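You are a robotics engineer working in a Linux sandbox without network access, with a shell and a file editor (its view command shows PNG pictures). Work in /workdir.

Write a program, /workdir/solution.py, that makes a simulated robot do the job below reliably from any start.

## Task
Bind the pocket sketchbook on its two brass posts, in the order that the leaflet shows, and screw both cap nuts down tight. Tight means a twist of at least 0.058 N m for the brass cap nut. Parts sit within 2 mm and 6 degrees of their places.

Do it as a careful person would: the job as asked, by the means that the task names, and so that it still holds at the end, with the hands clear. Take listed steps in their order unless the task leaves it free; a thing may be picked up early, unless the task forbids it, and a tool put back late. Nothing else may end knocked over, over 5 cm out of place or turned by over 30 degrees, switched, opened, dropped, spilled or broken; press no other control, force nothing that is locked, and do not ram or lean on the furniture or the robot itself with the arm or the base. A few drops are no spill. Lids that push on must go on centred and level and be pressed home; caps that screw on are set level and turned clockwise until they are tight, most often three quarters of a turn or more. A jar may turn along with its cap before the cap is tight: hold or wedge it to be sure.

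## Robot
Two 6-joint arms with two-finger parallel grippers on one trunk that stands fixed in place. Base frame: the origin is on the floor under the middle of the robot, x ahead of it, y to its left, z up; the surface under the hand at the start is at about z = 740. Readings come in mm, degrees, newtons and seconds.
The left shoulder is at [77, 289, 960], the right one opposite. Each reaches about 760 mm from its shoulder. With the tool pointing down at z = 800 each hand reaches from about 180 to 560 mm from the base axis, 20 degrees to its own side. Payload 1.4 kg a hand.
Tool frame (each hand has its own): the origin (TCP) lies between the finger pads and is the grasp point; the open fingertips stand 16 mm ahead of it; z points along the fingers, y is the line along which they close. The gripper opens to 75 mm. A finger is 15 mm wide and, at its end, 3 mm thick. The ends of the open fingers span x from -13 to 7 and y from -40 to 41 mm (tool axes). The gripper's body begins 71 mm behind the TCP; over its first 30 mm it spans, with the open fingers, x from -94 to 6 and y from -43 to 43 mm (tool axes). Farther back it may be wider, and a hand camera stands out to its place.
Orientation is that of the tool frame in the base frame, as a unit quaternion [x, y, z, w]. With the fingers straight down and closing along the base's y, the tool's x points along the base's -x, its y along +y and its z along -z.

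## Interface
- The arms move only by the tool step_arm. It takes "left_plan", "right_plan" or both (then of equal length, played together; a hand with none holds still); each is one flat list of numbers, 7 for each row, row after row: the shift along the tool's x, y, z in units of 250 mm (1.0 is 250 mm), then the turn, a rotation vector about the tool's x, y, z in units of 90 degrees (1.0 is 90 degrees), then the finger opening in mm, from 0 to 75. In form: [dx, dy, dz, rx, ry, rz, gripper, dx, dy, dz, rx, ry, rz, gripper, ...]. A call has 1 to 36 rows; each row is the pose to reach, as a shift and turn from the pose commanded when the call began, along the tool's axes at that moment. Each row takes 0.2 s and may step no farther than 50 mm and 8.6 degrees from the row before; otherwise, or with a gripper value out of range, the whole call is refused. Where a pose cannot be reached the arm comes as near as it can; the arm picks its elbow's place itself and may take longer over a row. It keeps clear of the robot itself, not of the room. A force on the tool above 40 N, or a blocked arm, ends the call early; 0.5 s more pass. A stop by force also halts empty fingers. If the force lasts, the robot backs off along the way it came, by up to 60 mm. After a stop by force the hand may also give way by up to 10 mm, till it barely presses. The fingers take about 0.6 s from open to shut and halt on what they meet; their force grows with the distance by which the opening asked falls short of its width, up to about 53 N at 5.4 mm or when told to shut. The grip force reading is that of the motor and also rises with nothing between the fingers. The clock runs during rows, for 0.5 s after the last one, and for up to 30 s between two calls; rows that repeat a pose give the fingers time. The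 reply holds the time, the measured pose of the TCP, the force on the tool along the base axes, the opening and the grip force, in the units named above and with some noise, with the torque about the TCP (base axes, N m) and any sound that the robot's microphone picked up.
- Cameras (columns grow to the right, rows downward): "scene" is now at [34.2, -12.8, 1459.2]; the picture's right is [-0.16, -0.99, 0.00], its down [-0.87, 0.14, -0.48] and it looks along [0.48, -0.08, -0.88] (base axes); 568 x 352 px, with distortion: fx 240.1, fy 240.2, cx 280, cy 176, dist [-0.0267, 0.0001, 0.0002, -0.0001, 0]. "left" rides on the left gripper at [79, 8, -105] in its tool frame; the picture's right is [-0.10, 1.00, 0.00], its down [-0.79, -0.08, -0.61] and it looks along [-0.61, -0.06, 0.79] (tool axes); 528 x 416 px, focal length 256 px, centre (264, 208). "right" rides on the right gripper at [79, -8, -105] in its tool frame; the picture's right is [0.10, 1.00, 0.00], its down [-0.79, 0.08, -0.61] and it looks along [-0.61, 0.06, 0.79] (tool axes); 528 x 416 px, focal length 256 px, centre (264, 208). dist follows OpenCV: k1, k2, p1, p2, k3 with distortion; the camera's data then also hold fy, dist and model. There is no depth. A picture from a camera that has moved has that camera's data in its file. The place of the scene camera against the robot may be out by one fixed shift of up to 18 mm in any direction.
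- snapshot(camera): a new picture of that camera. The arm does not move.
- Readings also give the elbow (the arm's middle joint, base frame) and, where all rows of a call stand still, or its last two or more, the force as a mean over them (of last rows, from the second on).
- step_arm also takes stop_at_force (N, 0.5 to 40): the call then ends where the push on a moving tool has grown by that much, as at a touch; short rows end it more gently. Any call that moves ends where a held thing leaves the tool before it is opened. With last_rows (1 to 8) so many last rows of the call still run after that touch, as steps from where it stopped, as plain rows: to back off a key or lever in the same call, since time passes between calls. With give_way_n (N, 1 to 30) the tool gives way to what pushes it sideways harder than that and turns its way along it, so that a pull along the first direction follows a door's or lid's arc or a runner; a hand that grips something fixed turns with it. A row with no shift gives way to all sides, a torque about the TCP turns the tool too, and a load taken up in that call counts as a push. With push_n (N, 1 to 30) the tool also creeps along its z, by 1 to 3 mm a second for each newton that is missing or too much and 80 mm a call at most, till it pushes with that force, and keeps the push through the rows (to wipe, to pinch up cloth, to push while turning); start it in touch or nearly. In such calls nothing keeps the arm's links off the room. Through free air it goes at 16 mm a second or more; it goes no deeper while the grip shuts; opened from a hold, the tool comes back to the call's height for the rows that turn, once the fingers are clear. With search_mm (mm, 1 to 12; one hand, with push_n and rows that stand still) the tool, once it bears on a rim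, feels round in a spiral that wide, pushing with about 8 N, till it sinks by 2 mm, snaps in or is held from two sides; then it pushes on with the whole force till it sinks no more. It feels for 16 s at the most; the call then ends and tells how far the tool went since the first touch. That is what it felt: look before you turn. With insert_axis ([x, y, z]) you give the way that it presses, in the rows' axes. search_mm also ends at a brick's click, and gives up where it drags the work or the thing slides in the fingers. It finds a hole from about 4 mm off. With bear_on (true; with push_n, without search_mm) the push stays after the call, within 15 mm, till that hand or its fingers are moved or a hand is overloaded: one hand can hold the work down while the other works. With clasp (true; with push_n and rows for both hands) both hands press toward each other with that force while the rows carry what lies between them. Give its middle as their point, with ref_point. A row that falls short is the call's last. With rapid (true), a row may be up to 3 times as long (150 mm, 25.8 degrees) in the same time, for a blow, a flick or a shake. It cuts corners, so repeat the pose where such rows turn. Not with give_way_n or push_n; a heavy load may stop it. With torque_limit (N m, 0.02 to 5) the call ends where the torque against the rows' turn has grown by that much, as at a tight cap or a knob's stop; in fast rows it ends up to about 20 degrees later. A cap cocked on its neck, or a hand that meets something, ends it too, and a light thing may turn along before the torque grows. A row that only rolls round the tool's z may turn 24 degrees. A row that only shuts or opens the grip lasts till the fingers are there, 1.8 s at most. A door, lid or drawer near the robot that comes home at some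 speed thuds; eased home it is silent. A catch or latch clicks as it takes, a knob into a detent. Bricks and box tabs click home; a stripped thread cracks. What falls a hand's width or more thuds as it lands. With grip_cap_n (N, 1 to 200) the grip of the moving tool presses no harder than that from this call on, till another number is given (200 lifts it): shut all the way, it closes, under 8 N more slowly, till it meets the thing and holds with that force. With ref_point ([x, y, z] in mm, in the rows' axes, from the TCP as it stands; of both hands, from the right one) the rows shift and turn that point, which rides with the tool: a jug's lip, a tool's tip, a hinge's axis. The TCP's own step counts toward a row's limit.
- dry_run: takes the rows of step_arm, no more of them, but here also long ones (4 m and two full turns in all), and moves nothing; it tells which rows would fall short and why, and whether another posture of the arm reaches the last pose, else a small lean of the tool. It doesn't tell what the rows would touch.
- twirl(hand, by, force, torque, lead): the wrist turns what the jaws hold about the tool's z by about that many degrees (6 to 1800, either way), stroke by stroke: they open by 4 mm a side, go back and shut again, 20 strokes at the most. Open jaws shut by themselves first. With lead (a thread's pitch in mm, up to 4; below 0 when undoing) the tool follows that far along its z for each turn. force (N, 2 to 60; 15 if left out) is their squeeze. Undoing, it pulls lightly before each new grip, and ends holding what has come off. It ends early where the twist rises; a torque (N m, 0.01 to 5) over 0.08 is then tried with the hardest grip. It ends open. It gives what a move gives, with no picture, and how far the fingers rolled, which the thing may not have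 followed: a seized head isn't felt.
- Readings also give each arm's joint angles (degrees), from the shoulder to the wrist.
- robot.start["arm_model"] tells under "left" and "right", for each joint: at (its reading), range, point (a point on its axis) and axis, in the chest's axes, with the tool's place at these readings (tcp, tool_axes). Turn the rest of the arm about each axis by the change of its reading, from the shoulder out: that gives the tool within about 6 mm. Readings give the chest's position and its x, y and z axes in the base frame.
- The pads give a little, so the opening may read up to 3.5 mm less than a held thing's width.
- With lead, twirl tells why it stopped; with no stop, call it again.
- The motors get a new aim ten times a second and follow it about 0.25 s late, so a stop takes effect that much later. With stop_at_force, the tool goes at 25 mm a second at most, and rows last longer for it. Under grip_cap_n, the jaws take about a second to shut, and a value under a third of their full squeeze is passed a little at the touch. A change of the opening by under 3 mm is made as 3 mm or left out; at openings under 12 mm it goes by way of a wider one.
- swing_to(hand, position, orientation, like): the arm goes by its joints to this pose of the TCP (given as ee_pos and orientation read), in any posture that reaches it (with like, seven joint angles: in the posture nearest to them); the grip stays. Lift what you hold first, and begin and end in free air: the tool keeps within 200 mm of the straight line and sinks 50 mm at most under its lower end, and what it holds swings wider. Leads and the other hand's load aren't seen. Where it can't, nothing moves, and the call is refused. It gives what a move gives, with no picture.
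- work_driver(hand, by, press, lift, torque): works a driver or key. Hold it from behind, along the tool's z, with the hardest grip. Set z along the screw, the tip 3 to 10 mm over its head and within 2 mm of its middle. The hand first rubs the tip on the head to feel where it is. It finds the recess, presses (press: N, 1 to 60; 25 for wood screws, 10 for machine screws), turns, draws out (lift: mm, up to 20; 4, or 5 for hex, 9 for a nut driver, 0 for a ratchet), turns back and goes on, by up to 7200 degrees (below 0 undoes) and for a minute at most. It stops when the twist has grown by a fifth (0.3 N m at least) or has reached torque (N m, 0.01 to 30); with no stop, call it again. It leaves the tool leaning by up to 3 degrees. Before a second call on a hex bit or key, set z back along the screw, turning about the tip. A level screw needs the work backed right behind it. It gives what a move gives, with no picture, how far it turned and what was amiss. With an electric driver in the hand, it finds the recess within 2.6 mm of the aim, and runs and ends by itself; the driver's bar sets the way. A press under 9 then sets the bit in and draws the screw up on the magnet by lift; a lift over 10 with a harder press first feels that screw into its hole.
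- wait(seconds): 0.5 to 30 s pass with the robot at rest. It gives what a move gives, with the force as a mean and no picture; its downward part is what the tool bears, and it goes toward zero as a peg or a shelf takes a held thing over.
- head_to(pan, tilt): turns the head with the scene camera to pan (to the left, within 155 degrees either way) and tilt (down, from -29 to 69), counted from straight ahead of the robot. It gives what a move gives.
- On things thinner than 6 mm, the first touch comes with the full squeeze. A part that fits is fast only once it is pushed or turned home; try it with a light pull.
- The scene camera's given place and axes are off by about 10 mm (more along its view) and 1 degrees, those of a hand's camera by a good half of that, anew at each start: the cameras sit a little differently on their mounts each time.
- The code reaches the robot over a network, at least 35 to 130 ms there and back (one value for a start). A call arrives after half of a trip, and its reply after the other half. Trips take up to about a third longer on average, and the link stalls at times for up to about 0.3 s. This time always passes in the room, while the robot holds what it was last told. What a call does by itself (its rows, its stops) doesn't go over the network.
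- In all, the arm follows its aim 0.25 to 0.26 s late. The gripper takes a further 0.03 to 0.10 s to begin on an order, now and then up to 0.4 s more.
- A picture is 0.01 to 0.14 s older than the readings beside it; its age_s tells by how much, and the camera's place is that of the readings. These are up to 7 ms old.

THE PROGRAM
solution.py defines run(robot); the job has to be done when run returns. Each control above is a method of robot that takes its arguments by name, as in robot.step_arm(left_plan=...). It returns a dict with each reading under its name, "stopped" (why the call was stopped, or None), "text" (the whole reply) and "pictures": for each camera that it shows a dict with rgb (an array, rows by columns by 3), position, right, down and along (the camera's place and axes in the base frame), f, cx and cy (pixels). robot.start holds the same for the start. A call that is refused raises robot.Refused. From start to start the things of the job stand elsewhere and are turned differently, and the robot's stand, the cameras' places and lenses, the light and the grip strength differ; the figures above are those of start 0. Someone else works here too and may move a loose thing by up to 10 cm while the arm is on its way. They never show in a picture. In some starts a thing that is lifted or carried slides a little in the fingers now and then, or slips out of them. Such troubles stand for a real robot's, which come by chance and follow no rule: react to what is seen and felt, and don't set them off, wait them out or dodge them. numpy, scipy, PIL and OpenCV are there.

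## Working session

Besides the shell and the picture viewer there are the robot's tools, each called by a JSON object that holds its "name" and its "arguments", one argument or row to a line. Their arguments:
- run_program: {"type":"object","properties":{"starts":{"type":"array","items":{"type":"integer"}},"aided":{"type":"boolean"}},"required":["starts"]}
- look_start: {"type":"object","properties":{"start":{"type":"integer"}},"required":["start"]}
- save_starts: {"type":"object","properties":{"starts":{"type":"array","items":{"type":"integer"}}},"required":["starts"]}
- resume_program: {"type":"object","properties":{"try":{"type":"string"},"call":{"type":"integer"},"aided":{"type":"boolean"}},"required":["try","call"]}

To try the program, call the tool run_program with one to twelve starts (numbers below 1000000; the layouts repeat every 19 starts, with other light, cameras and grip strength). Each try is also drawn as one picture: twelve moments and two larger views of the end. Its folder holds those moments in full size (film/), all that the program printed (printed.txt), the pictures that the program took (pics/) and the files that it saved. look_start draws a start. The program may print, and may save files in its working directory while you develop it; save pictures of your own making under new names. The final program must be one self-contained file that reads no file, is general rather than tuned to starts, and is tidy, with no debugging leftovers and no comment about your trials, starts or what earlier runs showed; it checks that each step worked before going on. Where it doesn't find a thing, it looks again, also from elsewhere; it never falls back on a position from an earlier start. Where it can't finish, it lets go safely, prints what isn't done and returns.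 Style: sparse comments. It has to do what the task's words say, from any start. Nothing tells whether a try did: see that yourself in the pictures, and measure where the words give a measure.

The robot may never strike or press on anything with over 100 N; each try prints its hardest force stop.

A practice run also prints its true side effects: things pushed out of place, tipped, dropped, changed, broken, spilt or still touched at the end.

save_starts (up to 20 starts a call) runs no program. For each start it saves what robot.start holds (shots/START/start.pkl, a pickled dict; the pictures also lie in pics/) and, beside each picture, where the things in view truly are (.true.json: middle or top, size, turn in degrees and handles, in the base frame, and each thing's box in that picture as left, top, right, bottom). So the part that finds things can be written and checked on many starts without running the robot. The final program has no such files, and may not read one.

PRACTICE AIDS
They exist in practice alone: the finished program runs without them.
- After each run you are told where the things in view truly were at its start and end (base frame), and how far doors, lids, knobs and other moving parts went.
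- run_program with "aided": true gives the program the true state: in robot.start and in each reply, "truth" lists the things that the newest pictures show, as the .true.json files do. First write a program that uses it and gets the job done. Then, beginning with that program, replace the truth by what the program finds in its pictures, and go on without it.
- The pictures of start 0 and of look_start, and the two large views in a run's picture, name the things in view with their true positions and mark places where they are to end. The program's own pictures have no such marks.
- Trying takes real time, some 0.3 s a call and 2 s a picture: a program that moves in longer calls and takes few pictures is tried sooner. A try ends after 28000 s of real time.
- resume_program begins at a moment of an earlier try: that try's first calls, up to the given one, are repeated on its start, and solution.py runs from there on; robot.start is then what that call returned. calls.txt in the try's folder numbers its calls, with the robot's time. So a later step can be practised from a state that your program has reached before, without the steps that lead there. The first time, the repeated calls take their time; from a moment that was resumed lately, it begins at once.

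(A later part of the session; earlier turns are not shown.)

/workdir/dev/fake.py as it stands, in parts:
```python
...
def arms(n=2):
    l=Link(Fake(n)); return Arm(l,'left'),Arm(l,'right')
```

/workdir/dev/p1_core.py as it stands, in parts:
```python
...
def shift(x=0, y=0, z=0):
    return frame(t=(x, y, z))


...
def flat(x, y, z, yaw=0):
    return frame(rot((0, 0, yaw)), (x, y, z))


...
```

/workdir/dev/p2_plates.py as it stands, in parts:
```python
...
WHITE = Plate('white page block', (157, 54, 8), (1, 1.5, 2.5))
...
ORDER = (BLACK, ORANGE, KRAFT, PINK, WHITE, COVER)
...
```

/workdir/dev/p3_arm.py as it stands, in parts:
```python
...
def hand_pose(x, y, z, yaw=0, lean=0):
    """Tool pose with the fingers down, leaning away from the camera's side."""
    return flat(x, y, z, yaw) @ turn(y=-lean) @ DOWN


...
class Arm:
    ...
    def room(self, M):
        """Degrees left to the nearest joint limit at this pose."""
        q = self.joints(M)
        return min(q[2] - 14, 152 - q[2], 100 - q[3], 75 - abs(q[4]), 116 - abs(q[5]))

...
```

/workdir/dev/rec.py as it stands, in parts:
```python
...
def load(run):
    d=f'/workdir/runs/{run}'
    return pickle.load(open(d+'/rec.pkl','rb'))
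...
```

```bash
cd /workdir && cat dev/x_thread.py dev/x_survey.py dev/devhooks.py dev/build.py dev/rec.py dev/fake.py dev/t_table.py
```

```text
def tip_drop(lean):
    """How far the fingertips reach under the TCP."""
    return max(FINGER[[0, 1, 4]] @ (np.sin(np.radians(lean)), 0, np.cos(np.radians(lean))))


def grasp(plate, x, lean, under, yaw=0):
    return hand_pose(x, 0, tip_drop(lean) - plate.thick - under, yaw, lean)


class Job:
    def __init__(self, robot):
        self.link = Link(robot)
        self.left, self.right = self.arms = [Arm(self.link, side) for side in ('left', 'right')]
        self.places, self.stack = {}, [BACK]

    def travel(self, arm, goal, height=835.):
        here = arm.pose()
        if norm((goal - here)[:2, 3]) > 25:
            if here[2, 3] < height - 5:
                arm.go(shift(z=height - here[2, 3]) @ here, within=8)
            if goal[2, 3] < height - 5:
                arm.go(shift(z=height - goal[2, 3]) @ goal, within=8)
        arm.go(goal)

    def park(self, arm):
        self.travel(arm, hand_pose(230, arm.sign * 400, 930))

    def see(self, arm, plate, z, radius):
        view = arm.look()
        quality, M, way = settle(view, plate, self.places[plate], radius)
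        NOTE(view, 'see', M=M, rows=plate.model)  # dev
        LOG('see', plate.name, quality, way, twist(inv(self.places[plate]) @ view.pose @ M))  # dev
        if quality < .6:
            raise Trouble('lost')
        arm.level_by(view, M, z)
        self.places[plate] = levelled(view.pose @ M, z)

    def in_hand(self, arm, plate, view, radius=0):
        M = arm.held
        if radius:
            M = view.align([M], plate.model[::2], radius)
        M, found = view.fit(M, plate.model, 4, (2, 2, 2, 2, 3, 1))
        NOTE(view, 'held', M=M, rows=plate.model, found=found)  # dev
        LOG('held', share(found), twist(inv(arm.held) @ M))  # dev
        arm.held = M
        return share(found)

    def pick(self, arm, plate, G, force):
        z = self.places[plate][2, 3]
        arm.grip = 75.
        self.travel(arm, self.places[plate] @ shift(z=65) @ G)
        self.see(arm, plate, z, 30)
        arm.go(self.places[plate] @ shift(z=22) @ G, within=2)
        self.see(arm, plate, z, 8)
        arm.move(self.places[plate] @ G, 10)
        LOG('down', twist(inv(self.places[plate] @ G) @ arm.pose()))
        width = arm.fingers(0., force)
        LOG('width', width, arm.read('finger_force'))
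        arm.held = inv(arm.pose() @ arm.eye) @ self.places[plate]
        self.in_hand(arm, plate, arm.look(), 6)
        arm.go(shift(z=25) @ arm.pose(), 10)
        self.in_hand(arm, plate, arm.look(), 0)

    def thread(self, arm, plate):
        top = self.stack[-1]
        z = TABLE + sum(p.thick for p in self.stack)
        height = POST_TOP - z
        def goal(book, x, gap):
            return book @ shift(x, 0, height + gap + plate.thick) @ inv(arm.eye @ arm.held)
        book = levelled(self.places[BACK], z)
        self.travel(arm, goal(book, 30, 20))
        for x, gap, radius in ((15, 8, 24), (12, 6, 4)):
            view = arm.look()
            self.in_hand(arm, plate, view, 4)
            hidden = view.cover(view.hidden.copy(), apply(arm.held, plate.box), 2)
            M = inv(view.pose) @ book
            M = view.align([M @ shift(z=k) @ turn(z=a) for k in (-6, 0, 6) for a in (-3, 0, 3)], top.outline, radius, hidden)
            model = lambda M: np.vstack([top.outline, posts(height)(M)])
            M, found = view.fit(M, model, 4, (5, 5, 5, 1, 1, 3), hidden=hidden, plain=3)
            NOTE(view, 'book', M=M, rows=model(M), found=found)
            LOG('book', share(found), twist(inv(book) @ view.pose @ M))
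            arm.level_by(view, M, z)
            book = levelled(view.pose @ M, z)
            arm.go(goal(book, x, gap), 10, within=2)
        seat = np.eye(4)
        gaps = [5, 3, 1.5, -3, -8]
        gaps = [g for g in gaps if height + g > 6] + [6 - height]
        k = 0
        for i in range(20):
            view = arm.look()
            self.in_hand(arm, plate, view)
            hidden = view.cover(view.hidden.copy(), apply(arm.held, plate.box), 2)
            M = inv(view.pose) @ book
            M, found = view.fit(M @ seat, top.outline, 5, (2, 2, .5, .15, .15, .5), hidden=hide_posts(view, M, height, hidden.copy()), plain=3)
            NOTE(view, 'top', M=M, rows=top.outline, found=found)
            if i == 0:
                P, f2 = view.fit(M, posts(height), 3, (.5, .5, .05, .05, .05, 1.5), hidden=hidden, plain=3)
                NOTE(view, 'posts', M=P, rows=posts(height)(P), found=f2)
                seat = inv(P) @ M
                LOG('posts', share(f2), twist(seat))
            M = M @ inv(seat)
            d = twist(inv(book) @ view.pose @ M)
            book = view.pose @ M
            e = twist(inv(M @ shift(z=height + plate.thick)) @ arm.held)
            LOG('track', share(found), int(np.isfinite(found).sum()), d, 'ERR', e, arm.read('wrist_force'))
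            if k == len(gaps) - 1 and e[2] < gaps[k] + 2:
                break
            if i > 0 and (norm(e[:2]) + .3 * abs(e[5]) < (1.2, .7, .5, 3, 3, 3)[k]) and k < len(gaps) - 1:
                k += 1
            arm.move(goal(book, 0, gaps[k]), 5)
        arm.fingers(68.)
        arm.look()
        arm.go(shift(z=40) @ arm.pose(), 10)
        self.places[plate] = levelled(book, z + plate.thick)
        self.see(arm, plate, z + plate.thick, 6)
        self.places[BACK] = levelled(self.places[plate], TABLE + 4)
        self.stack.append(plate)


def run(robot):
    import json
    job = Job(robot)
    T = {t['name']: t for t in robot.start['truth']}
    T.setdefault('painted cover', dict(centre=[491, 226], yaw=9))
    for p in (BACK,) + ORDER:
        t = T['sketchbook back' if p is BACK else p.name]
        job.places[p] = flat(*t['centre'][:2], (TABLE if p is BACK else RIBS) + p.thick, t['yaw']) @ shift(-p.mid - 5.5 * bool(p.tab))
    try:
        for a in job.arms:
            job.park(a)
            a.calibrate()
        for p, a in ((BLACK, job.right), (ORANGE, job.left), (KRAFT, job.left)):
            job.pick(a, p, grasp(p, 30, 12, 4), 20)
            job.thread(a, p)
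            job.park(a)
    finally:
        SAVE()
def run(robot):
    link=Link(robot); arms=[Arm(link,s) for s in('left','right')]
    try:
        for a in arms:
            a.go(hand_pose(230,a.sign*400,930))
        for a in arms:
            a.go(hand_pose(270,a.sign*320,950)); a.calibrate()
            for x,y,z,lean in((270,320,950,0),(350,300,950,16),(330,40,930,16),(260,60,950,0)):
                a.go(hand_pose(x,a.sign*y,z,0,lean),within=8)
                a.look()
            a.go(hand_pose(230,a.sign*400,930))
    finally: SAVE()
import pickle as _pk, builtins as _b
import numpy as _np
_np.set_printoptions(suppress=True,linewidth=220,precision=2)
_REC=[]; _P=['']
def LOG(*a):
    print(_P[0],*[round(float(x),2) if isinstance(x,(float,_np.floating)) else x for x in a],flush=True)
def REC(arm,view):
    import cv2
    _REC.append(dict(side=arm.side,jpg=cv2.imencode('.png',view.rgb.astype('uint8'))[1],f=view.f,centre=view.centre,given=view.given,pose=view.pose,tool=view.tool,eye=arm.eye,hidden=_np.packbits(view.hidden),opening=arm.read('opening'),notes=[]))
    view.n=len(_REC)-1
    _P[0]='p%d c%d'%(view.n,getattr(arm.link,'n',0))
def NOTE(view,tag,**k):
    if hasattr(view,'n') and view.n<len(_REC): _REC[view.n]['notes'].append((tag,k))
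def SAVE():
    _pk.dump(_REC,open('rec.pkl','wb'))
_b.LOG,_b.REC,_b.NOTE,_b.SAVE=LOG,REC,NOTE,SAVE
import sys,re,glob
final='final' in sys.argv
extra=[a for a in sys.argv[1:] if a.endswith('.py')]
out=[]
for f in sorted(glob.glob('/workdir/dev/p[0-9]_*.py'))+extra:
    L=[l for l in open(f).read().split('\n') if not re.match(r'from p\d_\w+ import',l) and not (final and l.rstrip().endswith('# dev'))]
    out.append('\n'.join(L).strip('\n'))
s='\n\n\n'.join(out)+'\n'
if not final: s=open('/workdir/dev/devhooks.py').read()+s.replace("        reply = getattr(self.robot, name)(**args)\n","        self.n = getattr(self,'n',0)+1\n        reply = getattr(self.robot, name)(**args)\n")
compile(s,'solution.py','exec')
open('/workdir/solution.py','w').write(s); print(len(s.split('\n')),'lines')
import sys; sys.path.insert(0,'/workdir/dev')
import devhooks,pickle,glob,importlib,os
for _f in sorted(glob.glob('/workdir/dev/p[0-9]_*.py')): globals().update({k:v for k,v in vars(importlib.import_module(os.path.basename(_f)[:-3])).items() if not k.startswith('__')})
from mont import mont
def load(run):
    d=f'/workdir/runs/{run}'
    return pickle.load(open(d+'/rec.pkl','rb'))
def mkview(r):
    g=r['given']; rgb=cv2.imdecode(r['jpg'],1)
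    v=View(dict(rgb=rgb,f=r['f'],cx=r['centre'][0]+.5,cy=r['centre'][1]+.5,right=g[:3,0],down=g[:3,1],along=g[:3,2],position=g[:3,3]),r['pose'])
    v.hidden=np.unpackbits(r['hidden']).reshape(rgb.shape[:2]).copy(); v.tool=r['tool']; v.eye=r['eye']; v.notes=r['notes']
    return v
def draw(v,items=(),box=None,z=1,gamma=1,mask=False):
    x0,y0,x1,y1=box or (0,0,528,416)
    im=((v.rgb/255)**gamma*255).astype(np.uint8)
    if mask: im[cv2.morphologyEx(v.hidden,cv2.MORPH_GRADIENT,np.ones((2,2),np.uint8))>0]=(0,0,255)
    im=cv2.resize(im[y0:y1,x0:x1],None,fx=z,fy=z,interpolation=cv2.INTER_CUBIC)
    for it in items:
        M,model=it[:2]; found=it[2] if len(it)>2 else None
        rows=model(M) if callable(model) else model
        uv=v.pixels(apply(M,rows[:,:3]))
        for i,u in enumerate(uv):
            c=(255,0,255) if found is None else (0,255,0) if found[i]==1 else (255,0,0) if found[i]==0 else None
            if c: cv2.circle(im,tuple((((u-[x0,y0]+.5)*z-.5)*4).round().astype(int).tolist()),3 if z>2 else 2,c,-1,cv2.LINE_AA,2)
    return im
if __name__=='__main__':
    R=load(sys.argv[1]); cols=int(sys.argv[2]); z=float(sys.argv[3]); a=sys.argv[4:]
    box=None
    if ',' in a[0]: box=[int(k) for k in a[0].split(',')]; a=a[1:]
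    idx=[j for k in a for j in (range(int(k.split('-')[0]),int(k.split('-')[1])+1) if '-' in k else [int(k)])]
    ims=[]
    for i in idx:
        v=mkview(R[i]); ims.append(draw(v,[(k['M'],k['rows'],k.get('found')) for t,k in v.notes if 'rows' in k],box,z,.8))
    mont(ims,cols,1,idx)
from rec import *
class Fake:
    def __init__(s,n=2): s.start=pickle.load(open(f'/workdir/shots/{n}/start.pkl','rb'))
def arms(n=2):
    l=Link(Fake(n)); return Arm(l,'left'),Arm(l,'right')
from fake import *
import json,time,builtins
import p4_table,p3_arm
def truth(n): return json.load(open(f'/workdir/shots/{n%19}/pics/000_scene.true.json'))['things']
def survey(run,n,idx=(1,2,3,4,6,7,8,9)):
    R=load(run); A=dict(zip(('left','right'),arms(n%19))); T=Table(); keep=[]
    for i in idx:
        v=mkview(R[i]); a=A[R[i]['side']]; a.eye=v.eye; v.pose=a.corrected(v.tool)@a.eye; T.absorb(a,v); keep.append(v)
    ok=T.resolve(); return T,A,ok
if __name__=='__main__':
  for n in map(int,sys.argv[2:]):
    t0=time.time(); T,A,ok=survey(f'{sys.argv[1]}_start{n}',n); tr={t['name']:t for t in truth(n)}
    print('==',n,ok,round(time.time()-t0),[t['centre'][:2] for t in truth(n) if 'nut' in t['name']])
    for p,W in T.places.items():
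        t=tr.get('sketchbook back' if p is BACK else p.name)
        if t: print('   ',p.name[:5],(apply(W,(p.mid+5.5*bool(p.tab),0,0))-t['centre'])[:2].round(),round(wrap(yaw_of(W)-t['yaw'])),end='')
    print()
    pickle.dump((T.places and {p.name:W for p,W in T.places.items()},T.nuts,T.boards,T.ribs,T.known),open(f'/workdir/tmp/tab{n}.pkl','wb'))
```

```bash
cd /workdir && ls runs runs/007_start2 runs/007_start2/film && cat runs/007_start2/printed.txt | head -120; cat shots/2/pics/000_scene.true.json | head -c 3500
```

```text
runs:
002_start6
003_start0
004_start0
005_start0
006_start12
006_start3
006_start6
006_start9
007_start2
008_start2
009_start2
010_start2
011_start2
012_start0
012_start1
012_start10
012_start12
012_start3
012_start5
012_start6
012_start8

runs/007_start2:
calls.txt
film
film.png
pics
printed.txt
rec.pkl
solution.py

runs/007_start2/film:
00_0s.png
01_12s.png
02_26s.png
03_32s.png
04_43s.png
05_54s.png
06_68s.png
07_79s.png
08_91s.png
09_97s.png
10_109s.png
11_120s.png
pic 0 left call 2 t 3.8 calibrate left 0.96 [ 3.81  6.75 -2.18 -0.16  0.02  0.21]
pic 1 right call 4 t 6.9 calibrate right 0.98 [ 6.28 -4.31 -1.03  0.05 -0.12  0.11]
pic 2 right call 6 t 10.1 see black page block 0.96 1.0 [ 1.63  5.18 -0.68  3.44 -1.28 -2.39]
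  level right [-3.41  1.35] 0.14 had [0. 0. 0.]
pic 3 right call 11 t 14.3 see black page block 0.96 1.0 [-0.78 -1.92  0.58  0.33  0.01 -0.03]
  level right [-0.33  0.01] -0.59 had [-3.23  1.4  -0.46]
down [ 2.23  0.13  1.56 -0.09 -0.1   0.1 ]
width 53.5 17.3
pic 4 right call 14 t 18.9 held 1.0 [-0.44 -0.09  0.17  0.27  0.31 -0.24]
pic 5 right call 16 t 20.5 held 0.96 [ 0.15 -0.01 -0.19 -0.04 -0.02  0.02]
pic 6 right call 20 t 27.0 held 1.0 [-0.03  0.01  0.06 -0.15 -0.09 -0.02]
book 0.59 [-9.95  8.83  3.9  -0.76  1.31 -2.69]
  level right [ 1.02 -1.11] -2.51 had [-3.21 -1.58 -1.11]
pic 7 right call 24 t 30.7 held 1.0 [ 0.02  0.   -0.03  0.04  0.05  0.02]
book 0.98 [ 5.77 -1.57  0.27  2.22 -0.73 -0.31]
  level right [-2.31  0.28] -0.86 had [-2.29 -2.6  -3.17]
pic 8 right call 27 t 32.7 held 0.99 [-0.03 -0.01  0.05 -0.04 -0.01 -0.01]
posts 0.98 [ 0.12  0.42  0.01 -0.03 -0.   -0.19]
track 1.0 79 [ 0.24 -0.94  0.05  0.04 -0.   -0.17] ERR [10.78 -0.15  5.78 -0.34  0.21 -0.01] [0.2, -0.1, 0.6]
pic 9 right call 29 t 34.1 held 1.0 [ 0.03  0.01 -0.04 -0.02 -0.06 -0.02]
track 1.0 81 [-1.31  1.5   0.61  0.02 -0.01  0.05] ERR [ 1.15 -2.14  4.08 -0.25  0.25  0.09] [1.5, 1.6, -1.4]
pic 10 right call 31 t 35.1 held 1.0 [ 0.09  0.06 -0.13 -0.   -0.08 -0.03]
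track 1.0 79 [-0.03 -0.19 -0.03  0.01 -0.01  0.12] ERR [ 0.41  0.06  3.06  0.11 -0.3  -0.36] [1.7, 1.5, -0.1]
pic 11 right call 33 t 36.4 held 0.99 [-0.04 -0.03  0.06  0.    0.04  0.01]
track 1.0 78 [-0.35  0.15 -0.24  0.   -0.   -0.  ] ERR [-0.69  0.3   3.37 -0.14 -0.08 -0.01] [-1.6, -1.2, -0.2]
pic 12 right call 35 t 37.4 held 1.0 [-0.04 -0.02  0.05 -0.    0.04  0.02]
track 1.0 74 [ 1.1  -1.14 -0.27  0.01 -0.   -0.18] ERR [-0.38  1.1   1.62 -0.02  0.14  0.06] [-1.7, -0.3, -1.3]
pic 13 right call 37 t 38.6 held 0.99 [-0.04 -0.03  0.07 -0.01  0.02  0.01]
track 1.0 73 [ 0.39 -0.98  0.81  0.03 -0.   -0.12] ERR [-1.53 -0.63  0.03 -0.37  0.32  0.16] [0.6, 1.0, -1.0]
pic 14 right call 39 t 39.9 held 1.0 [ 0.04  0.03 -0.06 -0.01 -0.04 -0.02]
track 1.0 78 [ 0.01  0.34 -0.08  0.01 -0.    0.06] ERR [ 0.1  -0.44  2.34 -0.16  0.17 -0.1 ] [-0.7, 0.6, -0.8]
pic 15 right call 41 t 41.3 held 1.0 [-0.04 -0.03  0.06  0.01  0.03  0.01]
track 1.0 74 [-1.34  1.25 -0.25 -0.   -0.    0.24] ERR [-0.64 -0.31 -0.15  0.03  0.21 -0.08] [0.7, -0.1, 0.1]
pic 16 right call 43 t 42.5 held 0.99 [ 0.11  0.07 -0.16  0.01 -0.09 -0.04]
track 1.0 80 [ 0.14  0.48  0.04 -0.01 -0.01  0.01] ERR [ 2.02  1.32  2.7   0.15 -0.27  0.27] [-1.0, -1.7, -0.5]
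pic 17 right call 45 t 43.7 held 1.0 [-0.02 -0.01  0.02  0.01  0.05  0.02]
track 1.0 78 [ 0.23 -0.5  -0.42  0.   -0.   -0.02] ERR [ 1.21  0.55  1.01 -0.02 -0.23  0.22] [0.1, -0.5, 0.2]
pic 18 right call 47 t 45.0 held 1.0 [-0.09 -0.05  0.13 -0.04  0.03  0.01]
track 1.0 72 [ 0.47 -1.64  0.27  0.01 -0.   -0.11] ERR [-0.89  0.25 -0.76 -0.18  0.38 -0.22] [-3.3, -3.8, 0.6]
pic 19 right call 49 t 46.2 held 1.0 [ 0.03  0.01 -0.05  0.05  0.03  0.01]
track 1.0 74 [ 0.09  0.21  0.49  0.02 -0.    0.03] ERR [-0.42  0.06 -0.26  0.19  0.37 -0.  ] [0.7, 1.0, -1.5]
pic 20 right call 51 t 47.8 held 0.99 [-0.07 -0.05  0.09  0.05  0.07  0.03]
track 1.0 71 [-1.68  1.39 -0.27 -0.01 -0.01  0.29] ERR [-0.09 -0.21 -4.56  0.07  0.14 -0.09] [-4.2, -4.7, -0.2]
pic 21 right call 53 t 49.1 held 0.99 [ 0.05  0.02 -0.08  0.01 -0.03 -0.01]
track 1.0 67 [-0.34  0.77 -0.49  0.   -0.01 -0.17] ERR [ 0.51  0.59 -9.21 -0.05  0.23  0.13] [-4.6, -3.7, -0.1]
pic 22 right call 55 t 51.5 held 0.95 [ 0.02  0.01 -0.03  0.04 -0.05 -0.01]
track 0.97 40 [ 1.08  0.01  0.    0.02 -0.   -0.4 ] ERR [  0.12   0.5  -32.55   0.31  -0.27   0.34] [-0.4, -0.8, 2.0]
pic 23 right call 57 t 52.5 held 0.95 [-0.02 -0.02  0.03 -0.01  0.03  0.  ]
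track 0.97 40 [-0.11  0.45 -0.14 -0.   -0.   -0.03] ERR [  0.2    0.57 -32.4   -0.     0.14   0.3 ] [-1.0, -1.7, 3.4]
pic 24 right call 59 t 53.8 held 0.96 [ 0.06  0.03 -0.08  0.01 -0.04 -0.01]
track 1.0 40 [ 0.62 -0.86 -0.14  0.   -0.   -0.17] ERR [  0.27   0.61 -32.64   0.01   0.13   0.27] [-1.4, -1.8, 5.0]
pic 25 right call 61 t 54.9 held 0.94 [ 0.01 -0.   -0.01 -0.04 -0.06 -0.02]
track 1.0 39 [ 0.3  -0.23 -0.19 -0.   -0.   -0.09] ERR [  0.23   0.59 -32.67   0.     0.04   0.13] [-0.7, -0.6, 5.9]
pic 26 right call 63 t 55.9 held 0.94 [ 0.01  0.02 -0.04  0.04  0.05  0.01]
track 0.97 39 [ 0.16  0.06 -0.19  0.   -0.   -0.13] ERR [  0.28   0.55 -32.81   0.33   0.21   0.19] [1.0, 2.2, 9.0]
pic 27 right call 65 t 56.9 held 0.96 [-0.02 -0.    0.04 -0.07 -0.05 -0.02]
track 0.97 39 [-0.4   0.52 -0.16 -0.01 -0.    0.13] ERR [  0.16   0.55 -32.64   0.18   0.07   0.2 ] [-0.4, -1.2, 9.3]
pic 28 right call 68 t 58.9 pic 29 right call 71 t 62.3 see black page block 0.93 0.83 [ 0.45  4.86  0.87  0.9  -0.07 -0.58]
  level right [-0.9  -0.09] -0.86 had [-3.64 -2.38 -3.55]
pic 30 left call 76 t 72.2 see orange divider 0.85 0.13 [ 1.72  1.89 -1.78  1.9  -1.05 -1.44]
  level left [-2.03  0.76] 1.28 had [0. 0. 0.]
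pic 31 left call 79 t 74.5 see orange divider 0.91 0.03 [-0.07  1.71  0.87  0.17  0.11  0.15]
  level left [-0.16 -0.13] -0.8 had [-1.94  0.77  1.01]
down [ 0.98  0.23  0.44 -0.39 -0.13  0.15]
width 53.5 16.6
pic 32 left call 82 t 79.1 held 0.89 [-0.72  1.45 -0.33  0.66 -0.14 -0.5 ]
pic 33 left call 84 t 80.9 held 0.89 [ 0.27  0.04 -0.25  0.01 -0.16 -0.05]
pic 34 left call 88 t 86.5 held 0.96 [-0.19  0.02  0.32 -0.12  0.17  0.08]
book 0.36 [ -1.44 -14.82   1.24   4.03  -0.38   3.46]
  level left [-4.02 -0.43] -2.77 had [-1.23  1.69  0.79]
pic 35 left call 93 t 91.1 held 0.89 [-0.07 -0.03  0.08  0.03  0.13 -0.02]
book 0.61 [-0.8   2.52 -0.44 -1.61  1.11 -1.92]
  level left [ 1.81 -0.75] 1.23 had [-4.69  1.42 -1.96]
pic 36 left call 95 t 92.1 held 0.89 [ 0.05 -0.02 -0.05  0.12 -0.09  0.02]
posts 0.37 [-0.27 -0.27  0.    0.    0.   -1.95]
track 0.84 85 [1.12 0.5  0.1  0.02 0.   1.48] ERR [11.39 -0.85  6.71  0.45 -0.24 -1.4 ] [-0.1, -1.0, -0.9]
pic 37 left call 97 t 93.8 held 0.95 [ 0.02  0.01 -0.01 -0.02 -0.06  0.01]
track 0.8 79 [ 1.99 -0.88 -0.51 -0.04  0.03  0.7 ] ERR [-0.96 -0.74  5.64  0.09 -0.4  -0.7 ] [2.1, -1.5, -1.8]
pic 38 left call 99 t 94.8 held 0.94 [-0.01  0.02  0.01 -0.14  0.06 -0.02]
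track 0.99 77 [ 1.44  0.86 -0.35 -0.04  0.02  0.71] ERR [-2.3   0.17  6.17  0.26 -0.01 -0.82] [-0.4, 1.4, 0.3]
pic 39 left call 101 t 95.8 held 0.95 [ 0.    0.01 -0.01 -0.06  0.02  0.01]
track 0.97 79 [ 0.35  0.43  0.13 -0.02  0.03  0.05] ERR [ 0.7  -0.26  4.55  0.62 -0.04 -0.22] [-1.4, 2.0, 0.4]
pic 40 left call 103 t 96.9 held 0.94 [-0.03 -0.01  0.03  0.1  -0.01 -0.  ]
track 0.97 79 [-0.12 -0.34 -0.   -0.01  0.03 -0.04] ERR [ 1.97 -1.25  3.19  0.28 -0.3   0.06] [1.2, -1.0, 0.7]
pic 41 left call 105 t 97.9 held 0.94 [ 0.03  0.01 -0.05 -0.05 -0.02 -0.  ]
track 0.97 77 [-1.77 -0.56  0.12 -0.01  0.02 -0.17] ERR [ 0.87  0.06  2.12  0.14 -0.28  0.38] [1.2, -0.8, 0.5]
pic 42 left call 107 t 98.9 held 0.94 [-0.01 -0.02  0.01  0.01  0.02  0.02]
track 0.96 77 [-0.37  0.   -0.03 -0.02  0.02 -0.09] ERR [ 0.66  0.06  2.02  0.12 -0.15  0.27] [0.1, -0.7, -0.5]
pic 43 left call 109 t 100.0 held 0.95 [ 0.01  0.01  0.   -0.01  0.02  0.  ]
track 0.96 75 [-0.27 -0.01  0.21 -0.03  0.01 -0.13] ERR [-0.93  1.78  2.84  1.02  0.36  0.16] [-1.2, 1.0, 0.3]
pic 44 left call 111 t 101.0 held 0.93 [ 0.02  0.   -0.04  0.   -0.06 -0.01]
track 0.97 76 [ 0.6  -0.2   0.11 -0.02  0.02  0.01] ERR [-0.23  0.32  1.61  0.47 -0.1  -0.01] [1.5, -1.9, -1.0]
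pic 45 left call 113 t 102.1 held 0.91 [-0.02 -0.01  0.02  0.08  0.02  0.  ]
track 0.96 74 [ 0.84  0.46 -0.1  -0.03  0.02  0.26] ERR [-0.59  0.2   1.7   0.5   0.06 -0.06] [0.2, 0.7, -0.6]
pic 46 left call 115 t 103.2 held 0.94 [ 0.02  0.   -0.02 -0.09  0.03 -0.  ]
track 0.96 74 [ 0.48  0.09  0.05 -0.02  0.02  0.02] ERR [-0.6   0.2   1.67  0.31 -0.04 -0.12] [1.6, -1.9, -0.3]
pic 47 left call 117 t 104.2 held 0.93 [-0.01  0.   -0.    0.07 -0.03 -0.  ]
track 0.96 76 [ 0.33  0.46 -0.35 -0.02  0.02  0.09] ERR [-0.43  0.14  1.98  0.52  0.02 -0.03] [-1.7, 1.6, 0.4]
pic 48 left call 119 t 105.4 held 0.96 [ 0.04  0.01  1.49 -0.25  2.24  0.02]
track 0.99 76 [-0.25 -0.33 -0.05 -0.02  0.02  0.05] ERR [-0.44  0.4   1.18  0.17  2.18 -0.01] [0.8, -0.9, 2.7]
pic 49 left call 121 t 107.1 held 0.96 [ 0.08  0.06  1.61 -0.22  2.56 -0.07]
track 0.94 62 [-0.1  -0.21  0.55 -0.04  0.01  0.5 ] ERR [ -0.83   0.79 -10.82  -0.11   2.53  -0.5 ] [0.1, -0.8, 0.7]
pic 50 left call 123 t 109.0 held 0.95 [-0.1   0.    0.12 -0.03  0.05 -0.09]
track 0.77 44 [-0.21 -0.44 -0.02 -0.04  0.    0.49] ERR [ -1.     0.67 -22.59   0.24   0.46  -1.11] [1.8, -1.8, 5.8]
pic 51 left call 125 t 110.0 held 0.94 [-0.02 -0.01  0.01  0.04 -0.   -0.  ]
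track 0.81 43 [ 0.26 -0.1  -0.18 -0.02 -0.    0.26] ERR [ -0.96   0.48 -22.87   0.32   0.29  -0.96] [-2.7, 2.1, 6.9]
pic 52 left call 127 t 111.2 held 0.96 [ 0.    0.    0.02 -0.02 -0.02  0.03]
track 0.74 42 [ 1.75  0.03 -0.14  0.03 -0.   -0.44] ERR [ -1.44   0.4  -23.27  -0.11   0.07   0.3 ] [-1.0, 0.2, 8.9]
pic 53 left call 129 t 112.5 held 0.95 [-0.07 -0.02  0.05  0.04  0.04 -0.01]
track 0.69 42 [ 0.54 -0.39  0.03 -0.02  0.    0.3 ] ERR [ -1.34   0.37 -23.13   0.17   0.18   0.05] [-3.1, 1.8, 9.8]
pic 54 left call 131 t 113.7 held 0.93 [ 0.04  0.01 -0.03 -0.04 -0.03 -0.01]
track 0.74 42 [-0.23 -0.53 -0.23 -0.   -0.    0.  ] ERR [ -1.1    0.41 -23.55   0.06   0.1    0.01] [-5.8, 4.6, 10.6]
pic 55 left call 133 t 115.0 held 0.95 [ 0.02  0.02 -0.02 -0.07  0.02 -0.02]
track 0.62 42 [ 1.38 -1.09  0.38  0.03  0.   -0.5 ] ERR [ -1.2    0.31 -23.58   0.39   0.36   0.43] [-3.8, 1.7, 12.4]
pic 56 left call 136 t 116.9 pic 57 left call 139 t 120.3 see orange divider 0.46 0.2 [ 2.33 -1.65 -2.99 -5.27 -0.66 -3.91]
Traceback (most recent call last):
{"time_s": 0.0, "things": [{"name": "sketchbook back", "centre": [397.0, 15.0, 762.0], "size": [160.0, 56.0, 45.0], "yaw": 14.0, "tilt": 0, "foot_top_z": [740.0, 785.0], "box": [246, 219, 274, 270]}, {"name": "black page block", "centre": [481.0, -365.0, 759.0], "size": [157.0, 54.0, 8.0], "yaw": 0.0, "tilt": 0, "foot_top_z": [755.0, 763.0], "box": [358, 199, 378, 228]}, {"name": "orange divider", "centre": [481.0, 310.0, 756.0], "size": [168.0, 54.0, 3.0], "yaw": 9.0, "tilt": 0, "foot_top_z": [755.0, 758.0], "box": [154, 204, 173, 252]}, {"name": "kraft page block", "centre": [462.0, 393.0, 759.0], "size": [157.0, 54.0, 8.0], "yaw": 9.0, "tilt": 0, "foot_top_z": [755.0, 763.0], "box": [123, 213, 146, 259]}, {"name": "pink divider", "centre":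 [486.0, -280.0, 756.0], "size": [168.0, 54.0, 3.0], "yaw": 0.0, "tilt": 0, "foot_top_z": [755.0, 758.0], "box": [330, 190, 359, 231]}, {"name": "white page block", "centre": [484.0, -195.0, 759.0], "size": [157.0, 54.0, 8.0], "yaw": 180.0, "tilt": 0, "foot_top_z": [755.0, 763.0], "box": [307, 190, 333, 233]}, {"name": "painted cover", "centre": [491.0, 226.0, 757.0], "size": [160.0, 56.0, 4.0], "yaw": 9.0, "tilt": 0, "foot_top_z": [755.0, 759.0]}, {"name": "brass cap nut", "centre": [370.0, 283.0, 752.0], "size": [15.0, 15.0, 12.0], "yaw": 169.0, "tilt": 0, "foot_top_z": [746.0, 758.0], "box": [164, 256, 170, 262]}, {"name": "brass cap nut", "centre": [352.0, -369.0, 752.0], "size": [15.0, 15.0, 12.0], "yaw": -145.0, "tilt": 0, "foot_top_z": [746.0, 758.0], "box": [379, 240, 385, 245]}, {"name": "pages board", "centre": [452.0, -280.0, 747.0], "size": [250.0, 300.0, 15.0], "yaw": -90.0, "tilt": 0, "foot_top_z": [740.0, 755.0], "box": [301, 184, 399, 267]}, {"name": "cover board", "centre": [448.0, 305.0, 747.0], "size": [250.0, 300.0, 15.0], "yaw": -81.0, "tilt": 0, "foot_top_z": [740.0, 755.0], "box": [117, 196, 210, 298]}]}
```

{"name": "look_start", "arguments": {
  "start": 2
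}}

```text
time: 0.0
left_ee_pos: [259.6, 82.3, 994.0]
left_orientation: [0.002, 1.0, -0.003, -0.002]
left_wrist_force: [0.1, 0.8, -0.3]
left_torque: [-0.03, 0.01, -0.02]
left_opening: 75.0
left_finger_force: 0.2
left_joint angles: [41.6, 11.9, 0.0, 88.3, 79.7, 89.6, 41.4]
left_elbow: [115.9, 251.0, 1217.9]
right_ee_pos: [341.2, -200.0, 979.4]
right_orientation: [0.0, 1.0, -0.002, 0.002]
right_wrist_force: [-0.5, -0.2, -1.0]
right_torque: [0.03, 0.02, 0.01]
right_opening: 75.0
right_finger_force: 0.1
right_joint angles: [17.2, 14.9, 0.0, 87.8, 77.2, 90.3, 17.2]
right_elbow: [144.0, -273.9, 1215.0]
chest position: [-0.1, 0.0, 959.9]
chest axes: [[1.0, 0.0, 0.0], [0.0, 1.0, 0.0], [0.0, 0.0, 1.0]]
head pan, tilt: [-6.0, 50.7]
pictures: runs/013_start2/pics/000_scene.png, runs/013_start2/pics/000_right.png, runs/013_start2/pics/000_left.png
```

```bash
cd /workdir && cat dev/mont.py; python3 -c "
import sys; sys.path.insert(0,'dev')
from mont import mont
import cv2
ims=[cv2.imread('runs/013_start2/pics/000_%s.png'%s)[...,::-1] for s in ('scene','left','right')]
print([i.shape for i in ims])
"
```

```text
import pickle,sys,numpy as np,cv2
def mont(ims,cols,scale=1,labels=None,out='tmp/a.png'):
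    ims=[cv2.resize(i,None,fx=scale,fy=scale,interpolation=cv2.INTER_CUBIC if scale>1 else cv2.INTER_AREA) if scale!=1 else i.copy() for i in ims]
    h=max(i.shape[0] for i in ims); w=max(i.shape[1] for i in ims)
    rows=(len(ims)+cols-1)//cols
    W=np.zeros((rows*h,cols*w,3),np.uint8)
    for k,i in enumerate(ims):
        i=np.ascontiguousarray(i)
        if labels: cv2.putText(i,str(labels[k]),(3,14),0,0.5,(255,255,0),1,cv2.LINE_AA)
        W[k//cols*h:k//cols*h+i.shape[0],k%cols*w:k%cols*w+i.shape[1]]=i
    cv2.imwrite('/workdir/'+out,W[...,::-1])
if __name__=='__main__':
    L=pickle.load(open(sys.argv[1],'rb'))
    idx=[int(a) for a in sys.argv[4:]]
    mont([L[i]['pic']['rgb'] for i in idx],int(sys.argv[2]),float(sys.argv[3]),[f"{i} {L[i]['tag']}" for i in idx])
[(352, 568, 3), (416, 528, 3), (416, 528, 3)]
```

View /workdir/runs/007_start2/film.png

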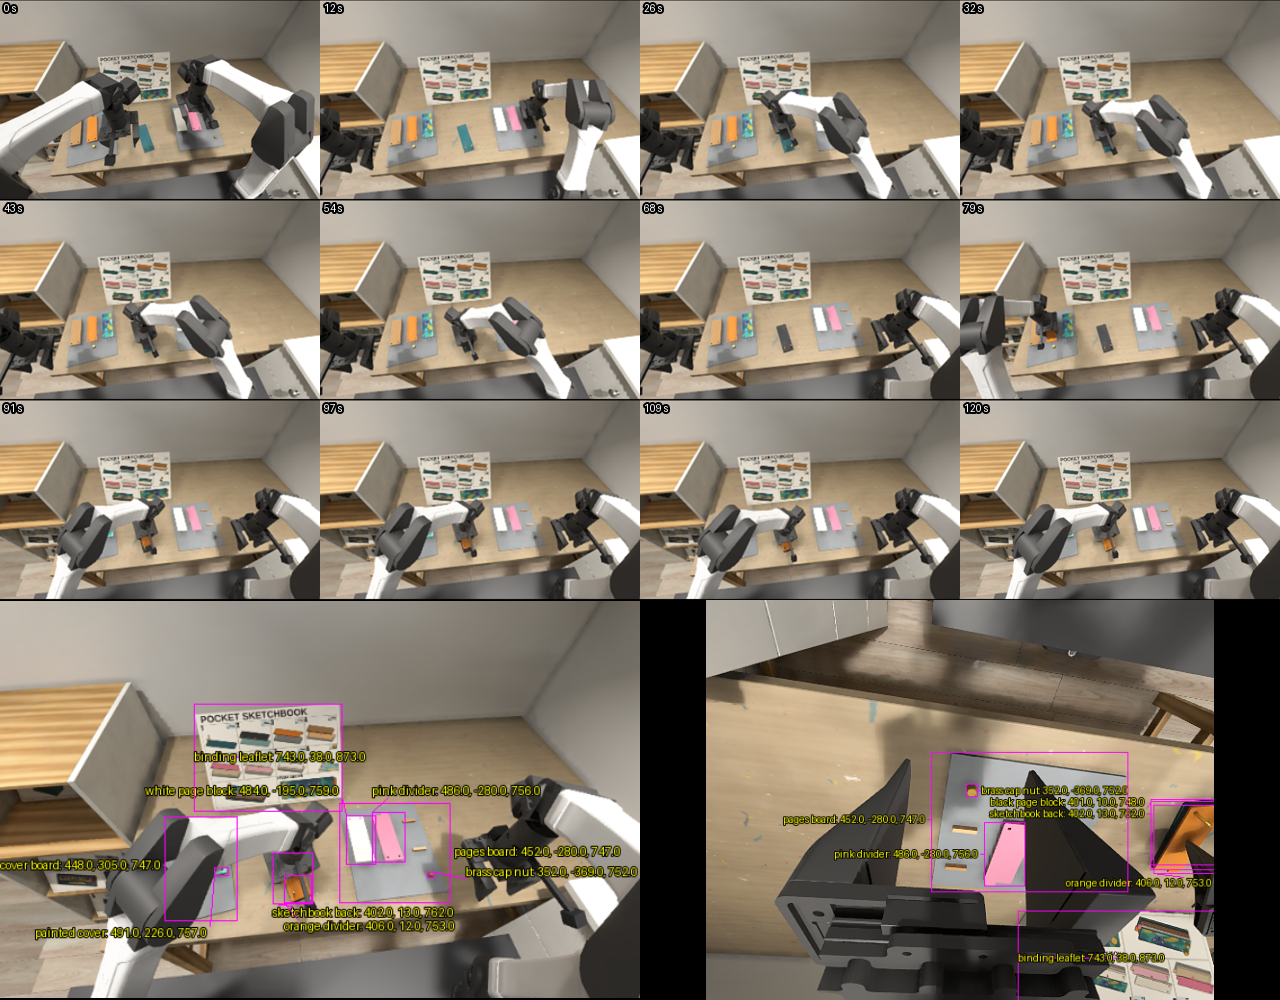

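```bash
cd /workdir && cat > dev/t_reach.py <<'E'
from fake import *
import json
def truth(n): return json.load(open(f'/workdir/shots/{n%19}/pics/000_scene.true.json'))['things']
def alltruth(n):
    T={}
    for c in ('scene','left','right'):
        for t in json.load(open(f'/workdir/shots/{n%19}/pics/000_{c}.true.json'))['things']:
            T[(t['name'],tuple(t['centre']))]=t
    return list(T.values())
if __name__=='__main__':
  for n in range(19):
    A=arms(n); T={t['name']:t for t in alltruth(n)}
    t=T['sketchbook back']; W=flat(*t['centre'][:2],744,t['yaw'])@shift(-69)
    best=[]
    for a in A:
        for yaw in (0,180):
            for x in (20,45,70,100,135):
                ok=[l for l in range(-30,31,5) if a.room(W@hand_pose(x,0,11,yaw,l))>5]
                if ok: best.append((a.side[0],yaw,x,min(ok,key=abs)))
    s=''
    for p in ORDER:
        t2=T.get(p.name)
        if not t2: s+=' ?'; continue
        a=A[0] if t2['centre'][1]>0 else A[1]
        P=flat(*t2['centre'][:2],755+p.thick,t2['yaw'] if p is not WHITE else t2['yaw']+180)@shift(-p.mid-5.5*bool(p.tab))
        ok=[l for l in range(0,41,2) if a.room(P@hand_pose(30,0,8,0,l))>5]
        s+=' %s'%(min(ok) if ok else 'X')
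    print(n,t['centre'][:2],t['yaw'],'lean',s,' '.join('%s%d/%d:%d'%b for b in best))
E
python3 dev/t_reach.py
```

```text
0 [506.0, -27.0] 121.0 lean  0 0 0 0 0 0 l180/20:30 l180/45:25 l180/70:20 l180/100:10 l180/135:5 r0/20:0 r0/45:0 r0/70:0 r0/100:5 r0/135:10 r180/20:5 r180/45:0 r180/70:0 r180/100:0 r180/135:0
1 [520.0, -113.0] 154.0 lean  0 0 0 0 0 0 l180/100:30 l180/135:20 r180/20:15 r180/45:10 r180/70:0 r180/100:0 r180/135:0
2 [397.0, 15.0] 14.0 lean  0 0 0 0 0 0 l0/20:0 l0/45:0 l0/70:0 l0/100:0 l0/135:0 l180/20:-15 l180/45:-25 r0/20:0 r0/45:0 r0/70:0 r0/100:5 r0/135:10
3 [354.0, 16.0] -97.0 lean  0 0 0 0 0 0 l0/20:0 l0/45:0 l0/70:0 l0/100:0 l0/135:0 l180/20:-15 l180/45:-25 r180/20:0 r180/45:0 r180/70:0 r180/100:0 r180/135:0
4 [476.0, 36.0] 174.0 lean  0 0 0 0 0 0 l180/20:15 l180/45:10 l180/70:5 l180/100:0 l180/135:0 r180/20:25 r180/45:20 r180/70:15 r180/100:10 r180/135:0
5 [430.0, 43.0] 55.0 lean  0 0 0 0 0 0 l0/20:0 l0/45:0 l0/70:0 l0/100:0 l0/135:0 l180/20:0 l180/45:0 l180/70:0 l180/100:0 l180/135:0 r0/20:0 r0/45:0 r0/70:5 r0/100:15 r0/135:25
6 [530.0, 15.0] -122.0 lean  0 0 0 0 0 0 r180/45:30 r180/70:20 r180/100:15 r180/135:5
7 [484.0, 18.0] -40.0 lean  0 0 0 0 0 0 l0/20:0 l0/45:5 l0/70:10 l0/100:15 l0/135:25 r0/20:5 r0/45:10 r0/70:15 r0/100:20 r0/135:30 r180/20:0 r180/45:0 r180/70:0 r180/100:0 r180/135:-10
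8 [524.0, 37.0] 24.0 lean  0 0 0 0 0 0 l0/20:5 l0/45:10 l0/70:15 l0/100:20 l0/135:30 r0/20:10 r0/45:20 r0/70:25 r0/100:30
9 [469.0, 50.0] 15.0 lean  0 0 0 0 0 0 l0/20:0 l0/45:0 l0/70:0 l0/100:5 l0/135:15 r0/20:5 r0/45:10 r0/70:15 r0/100:25 r0/135:30
10 [366.0, 22.0] -31.0 lean  0 0 0 0 0 0 l0/20:0 l0/45:0 l0/70:0 l0/100:0 l0/135:0 r0/20:0 r0/45:0 r0/70:0 r0/100:0 r0/135:0 r180/20:0 r180/45:0 r180/70:0 r180/100:0 r180/135:0
11 [430.0, 48.0] 151.0 lean  0 0 0 0 0 0 l180/20:5 l180/45:0 l180/70:0 l180/100:0 l180/135:0 r0/20:0 r0/45:0 r0/70:0 r0/100:0 r0/135:0 r180/20:10 r180/45:5 r180/70:0 r180/100:0 r180/135:0
12 [565.0, -42.0] 144.0 lean  4 0 0 2 2 0 l180/70:30 l180/100:25 l180/135:15 r0/45:-25 r0/70:-15 r0/100:-10 r0/135:0 r180/100:30 r180/135:20
13 [455.0, -66.0] 16.0 lean  0 0 0 0 0 0 l0/20:5 l0/45:10 l0/70:20 l0/100:25 l0/135:30 l180/20:-5 l180/45:-15 r0/20:0 r0/45:0 r0/70:0 r0/100:5 r0/135:10
14 [423.0, 17.0] -42.0 lean  0 0 0 0 0 0 l0/20:0 l0/45:0 l0/70:0 l0/100:5 l0/135:15 r0/20:0 r0/45:0 r0/70:0 r0/100:0 r0/135:0 r180/20:0 r180/45:0 r180/70:0 r180/100:0 r180/135:0
15 [503.0, -104.0] 46.0 lean  0 0 0 0 0 0 r0/20:0 r0/45:0 r0/70:0 r0/100:10 r0/135:20
16 [548.0, -117.0] 131.0 lean  0 0 0 0 0 2 l180/135:25 r0/20:0 r0/45:0 r0/70:0 r0/100:0 r0/135:0 r180/20:20 r180/45:15 r180/70:10 r180/100:0 r180/135:0
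17 [434.0, -45.0] -112.0 lean  0 0 0 0 0 0 l0/20:0 l0/45:0 l0/70:0 l0/100:10 l0/135:15 l180/20:0 l180/45:0 l180/70:0 l180/100:0 l180/135:-10 r180/20:5 r180/45:0 r180/70:0 r180/100:0 r180/135:0
18 [356.0, -98.0] 161.0 lean  0 0 0 0 0 0 l180/20:15 l180/45:10 l180/70:5 l180/100:0 l180/135:0 r0/70:-30 r0/100:-15 r0/135:0 r180/20:0 r180/45:0 r180/70:0 r180/100:0 r180/135:0
```

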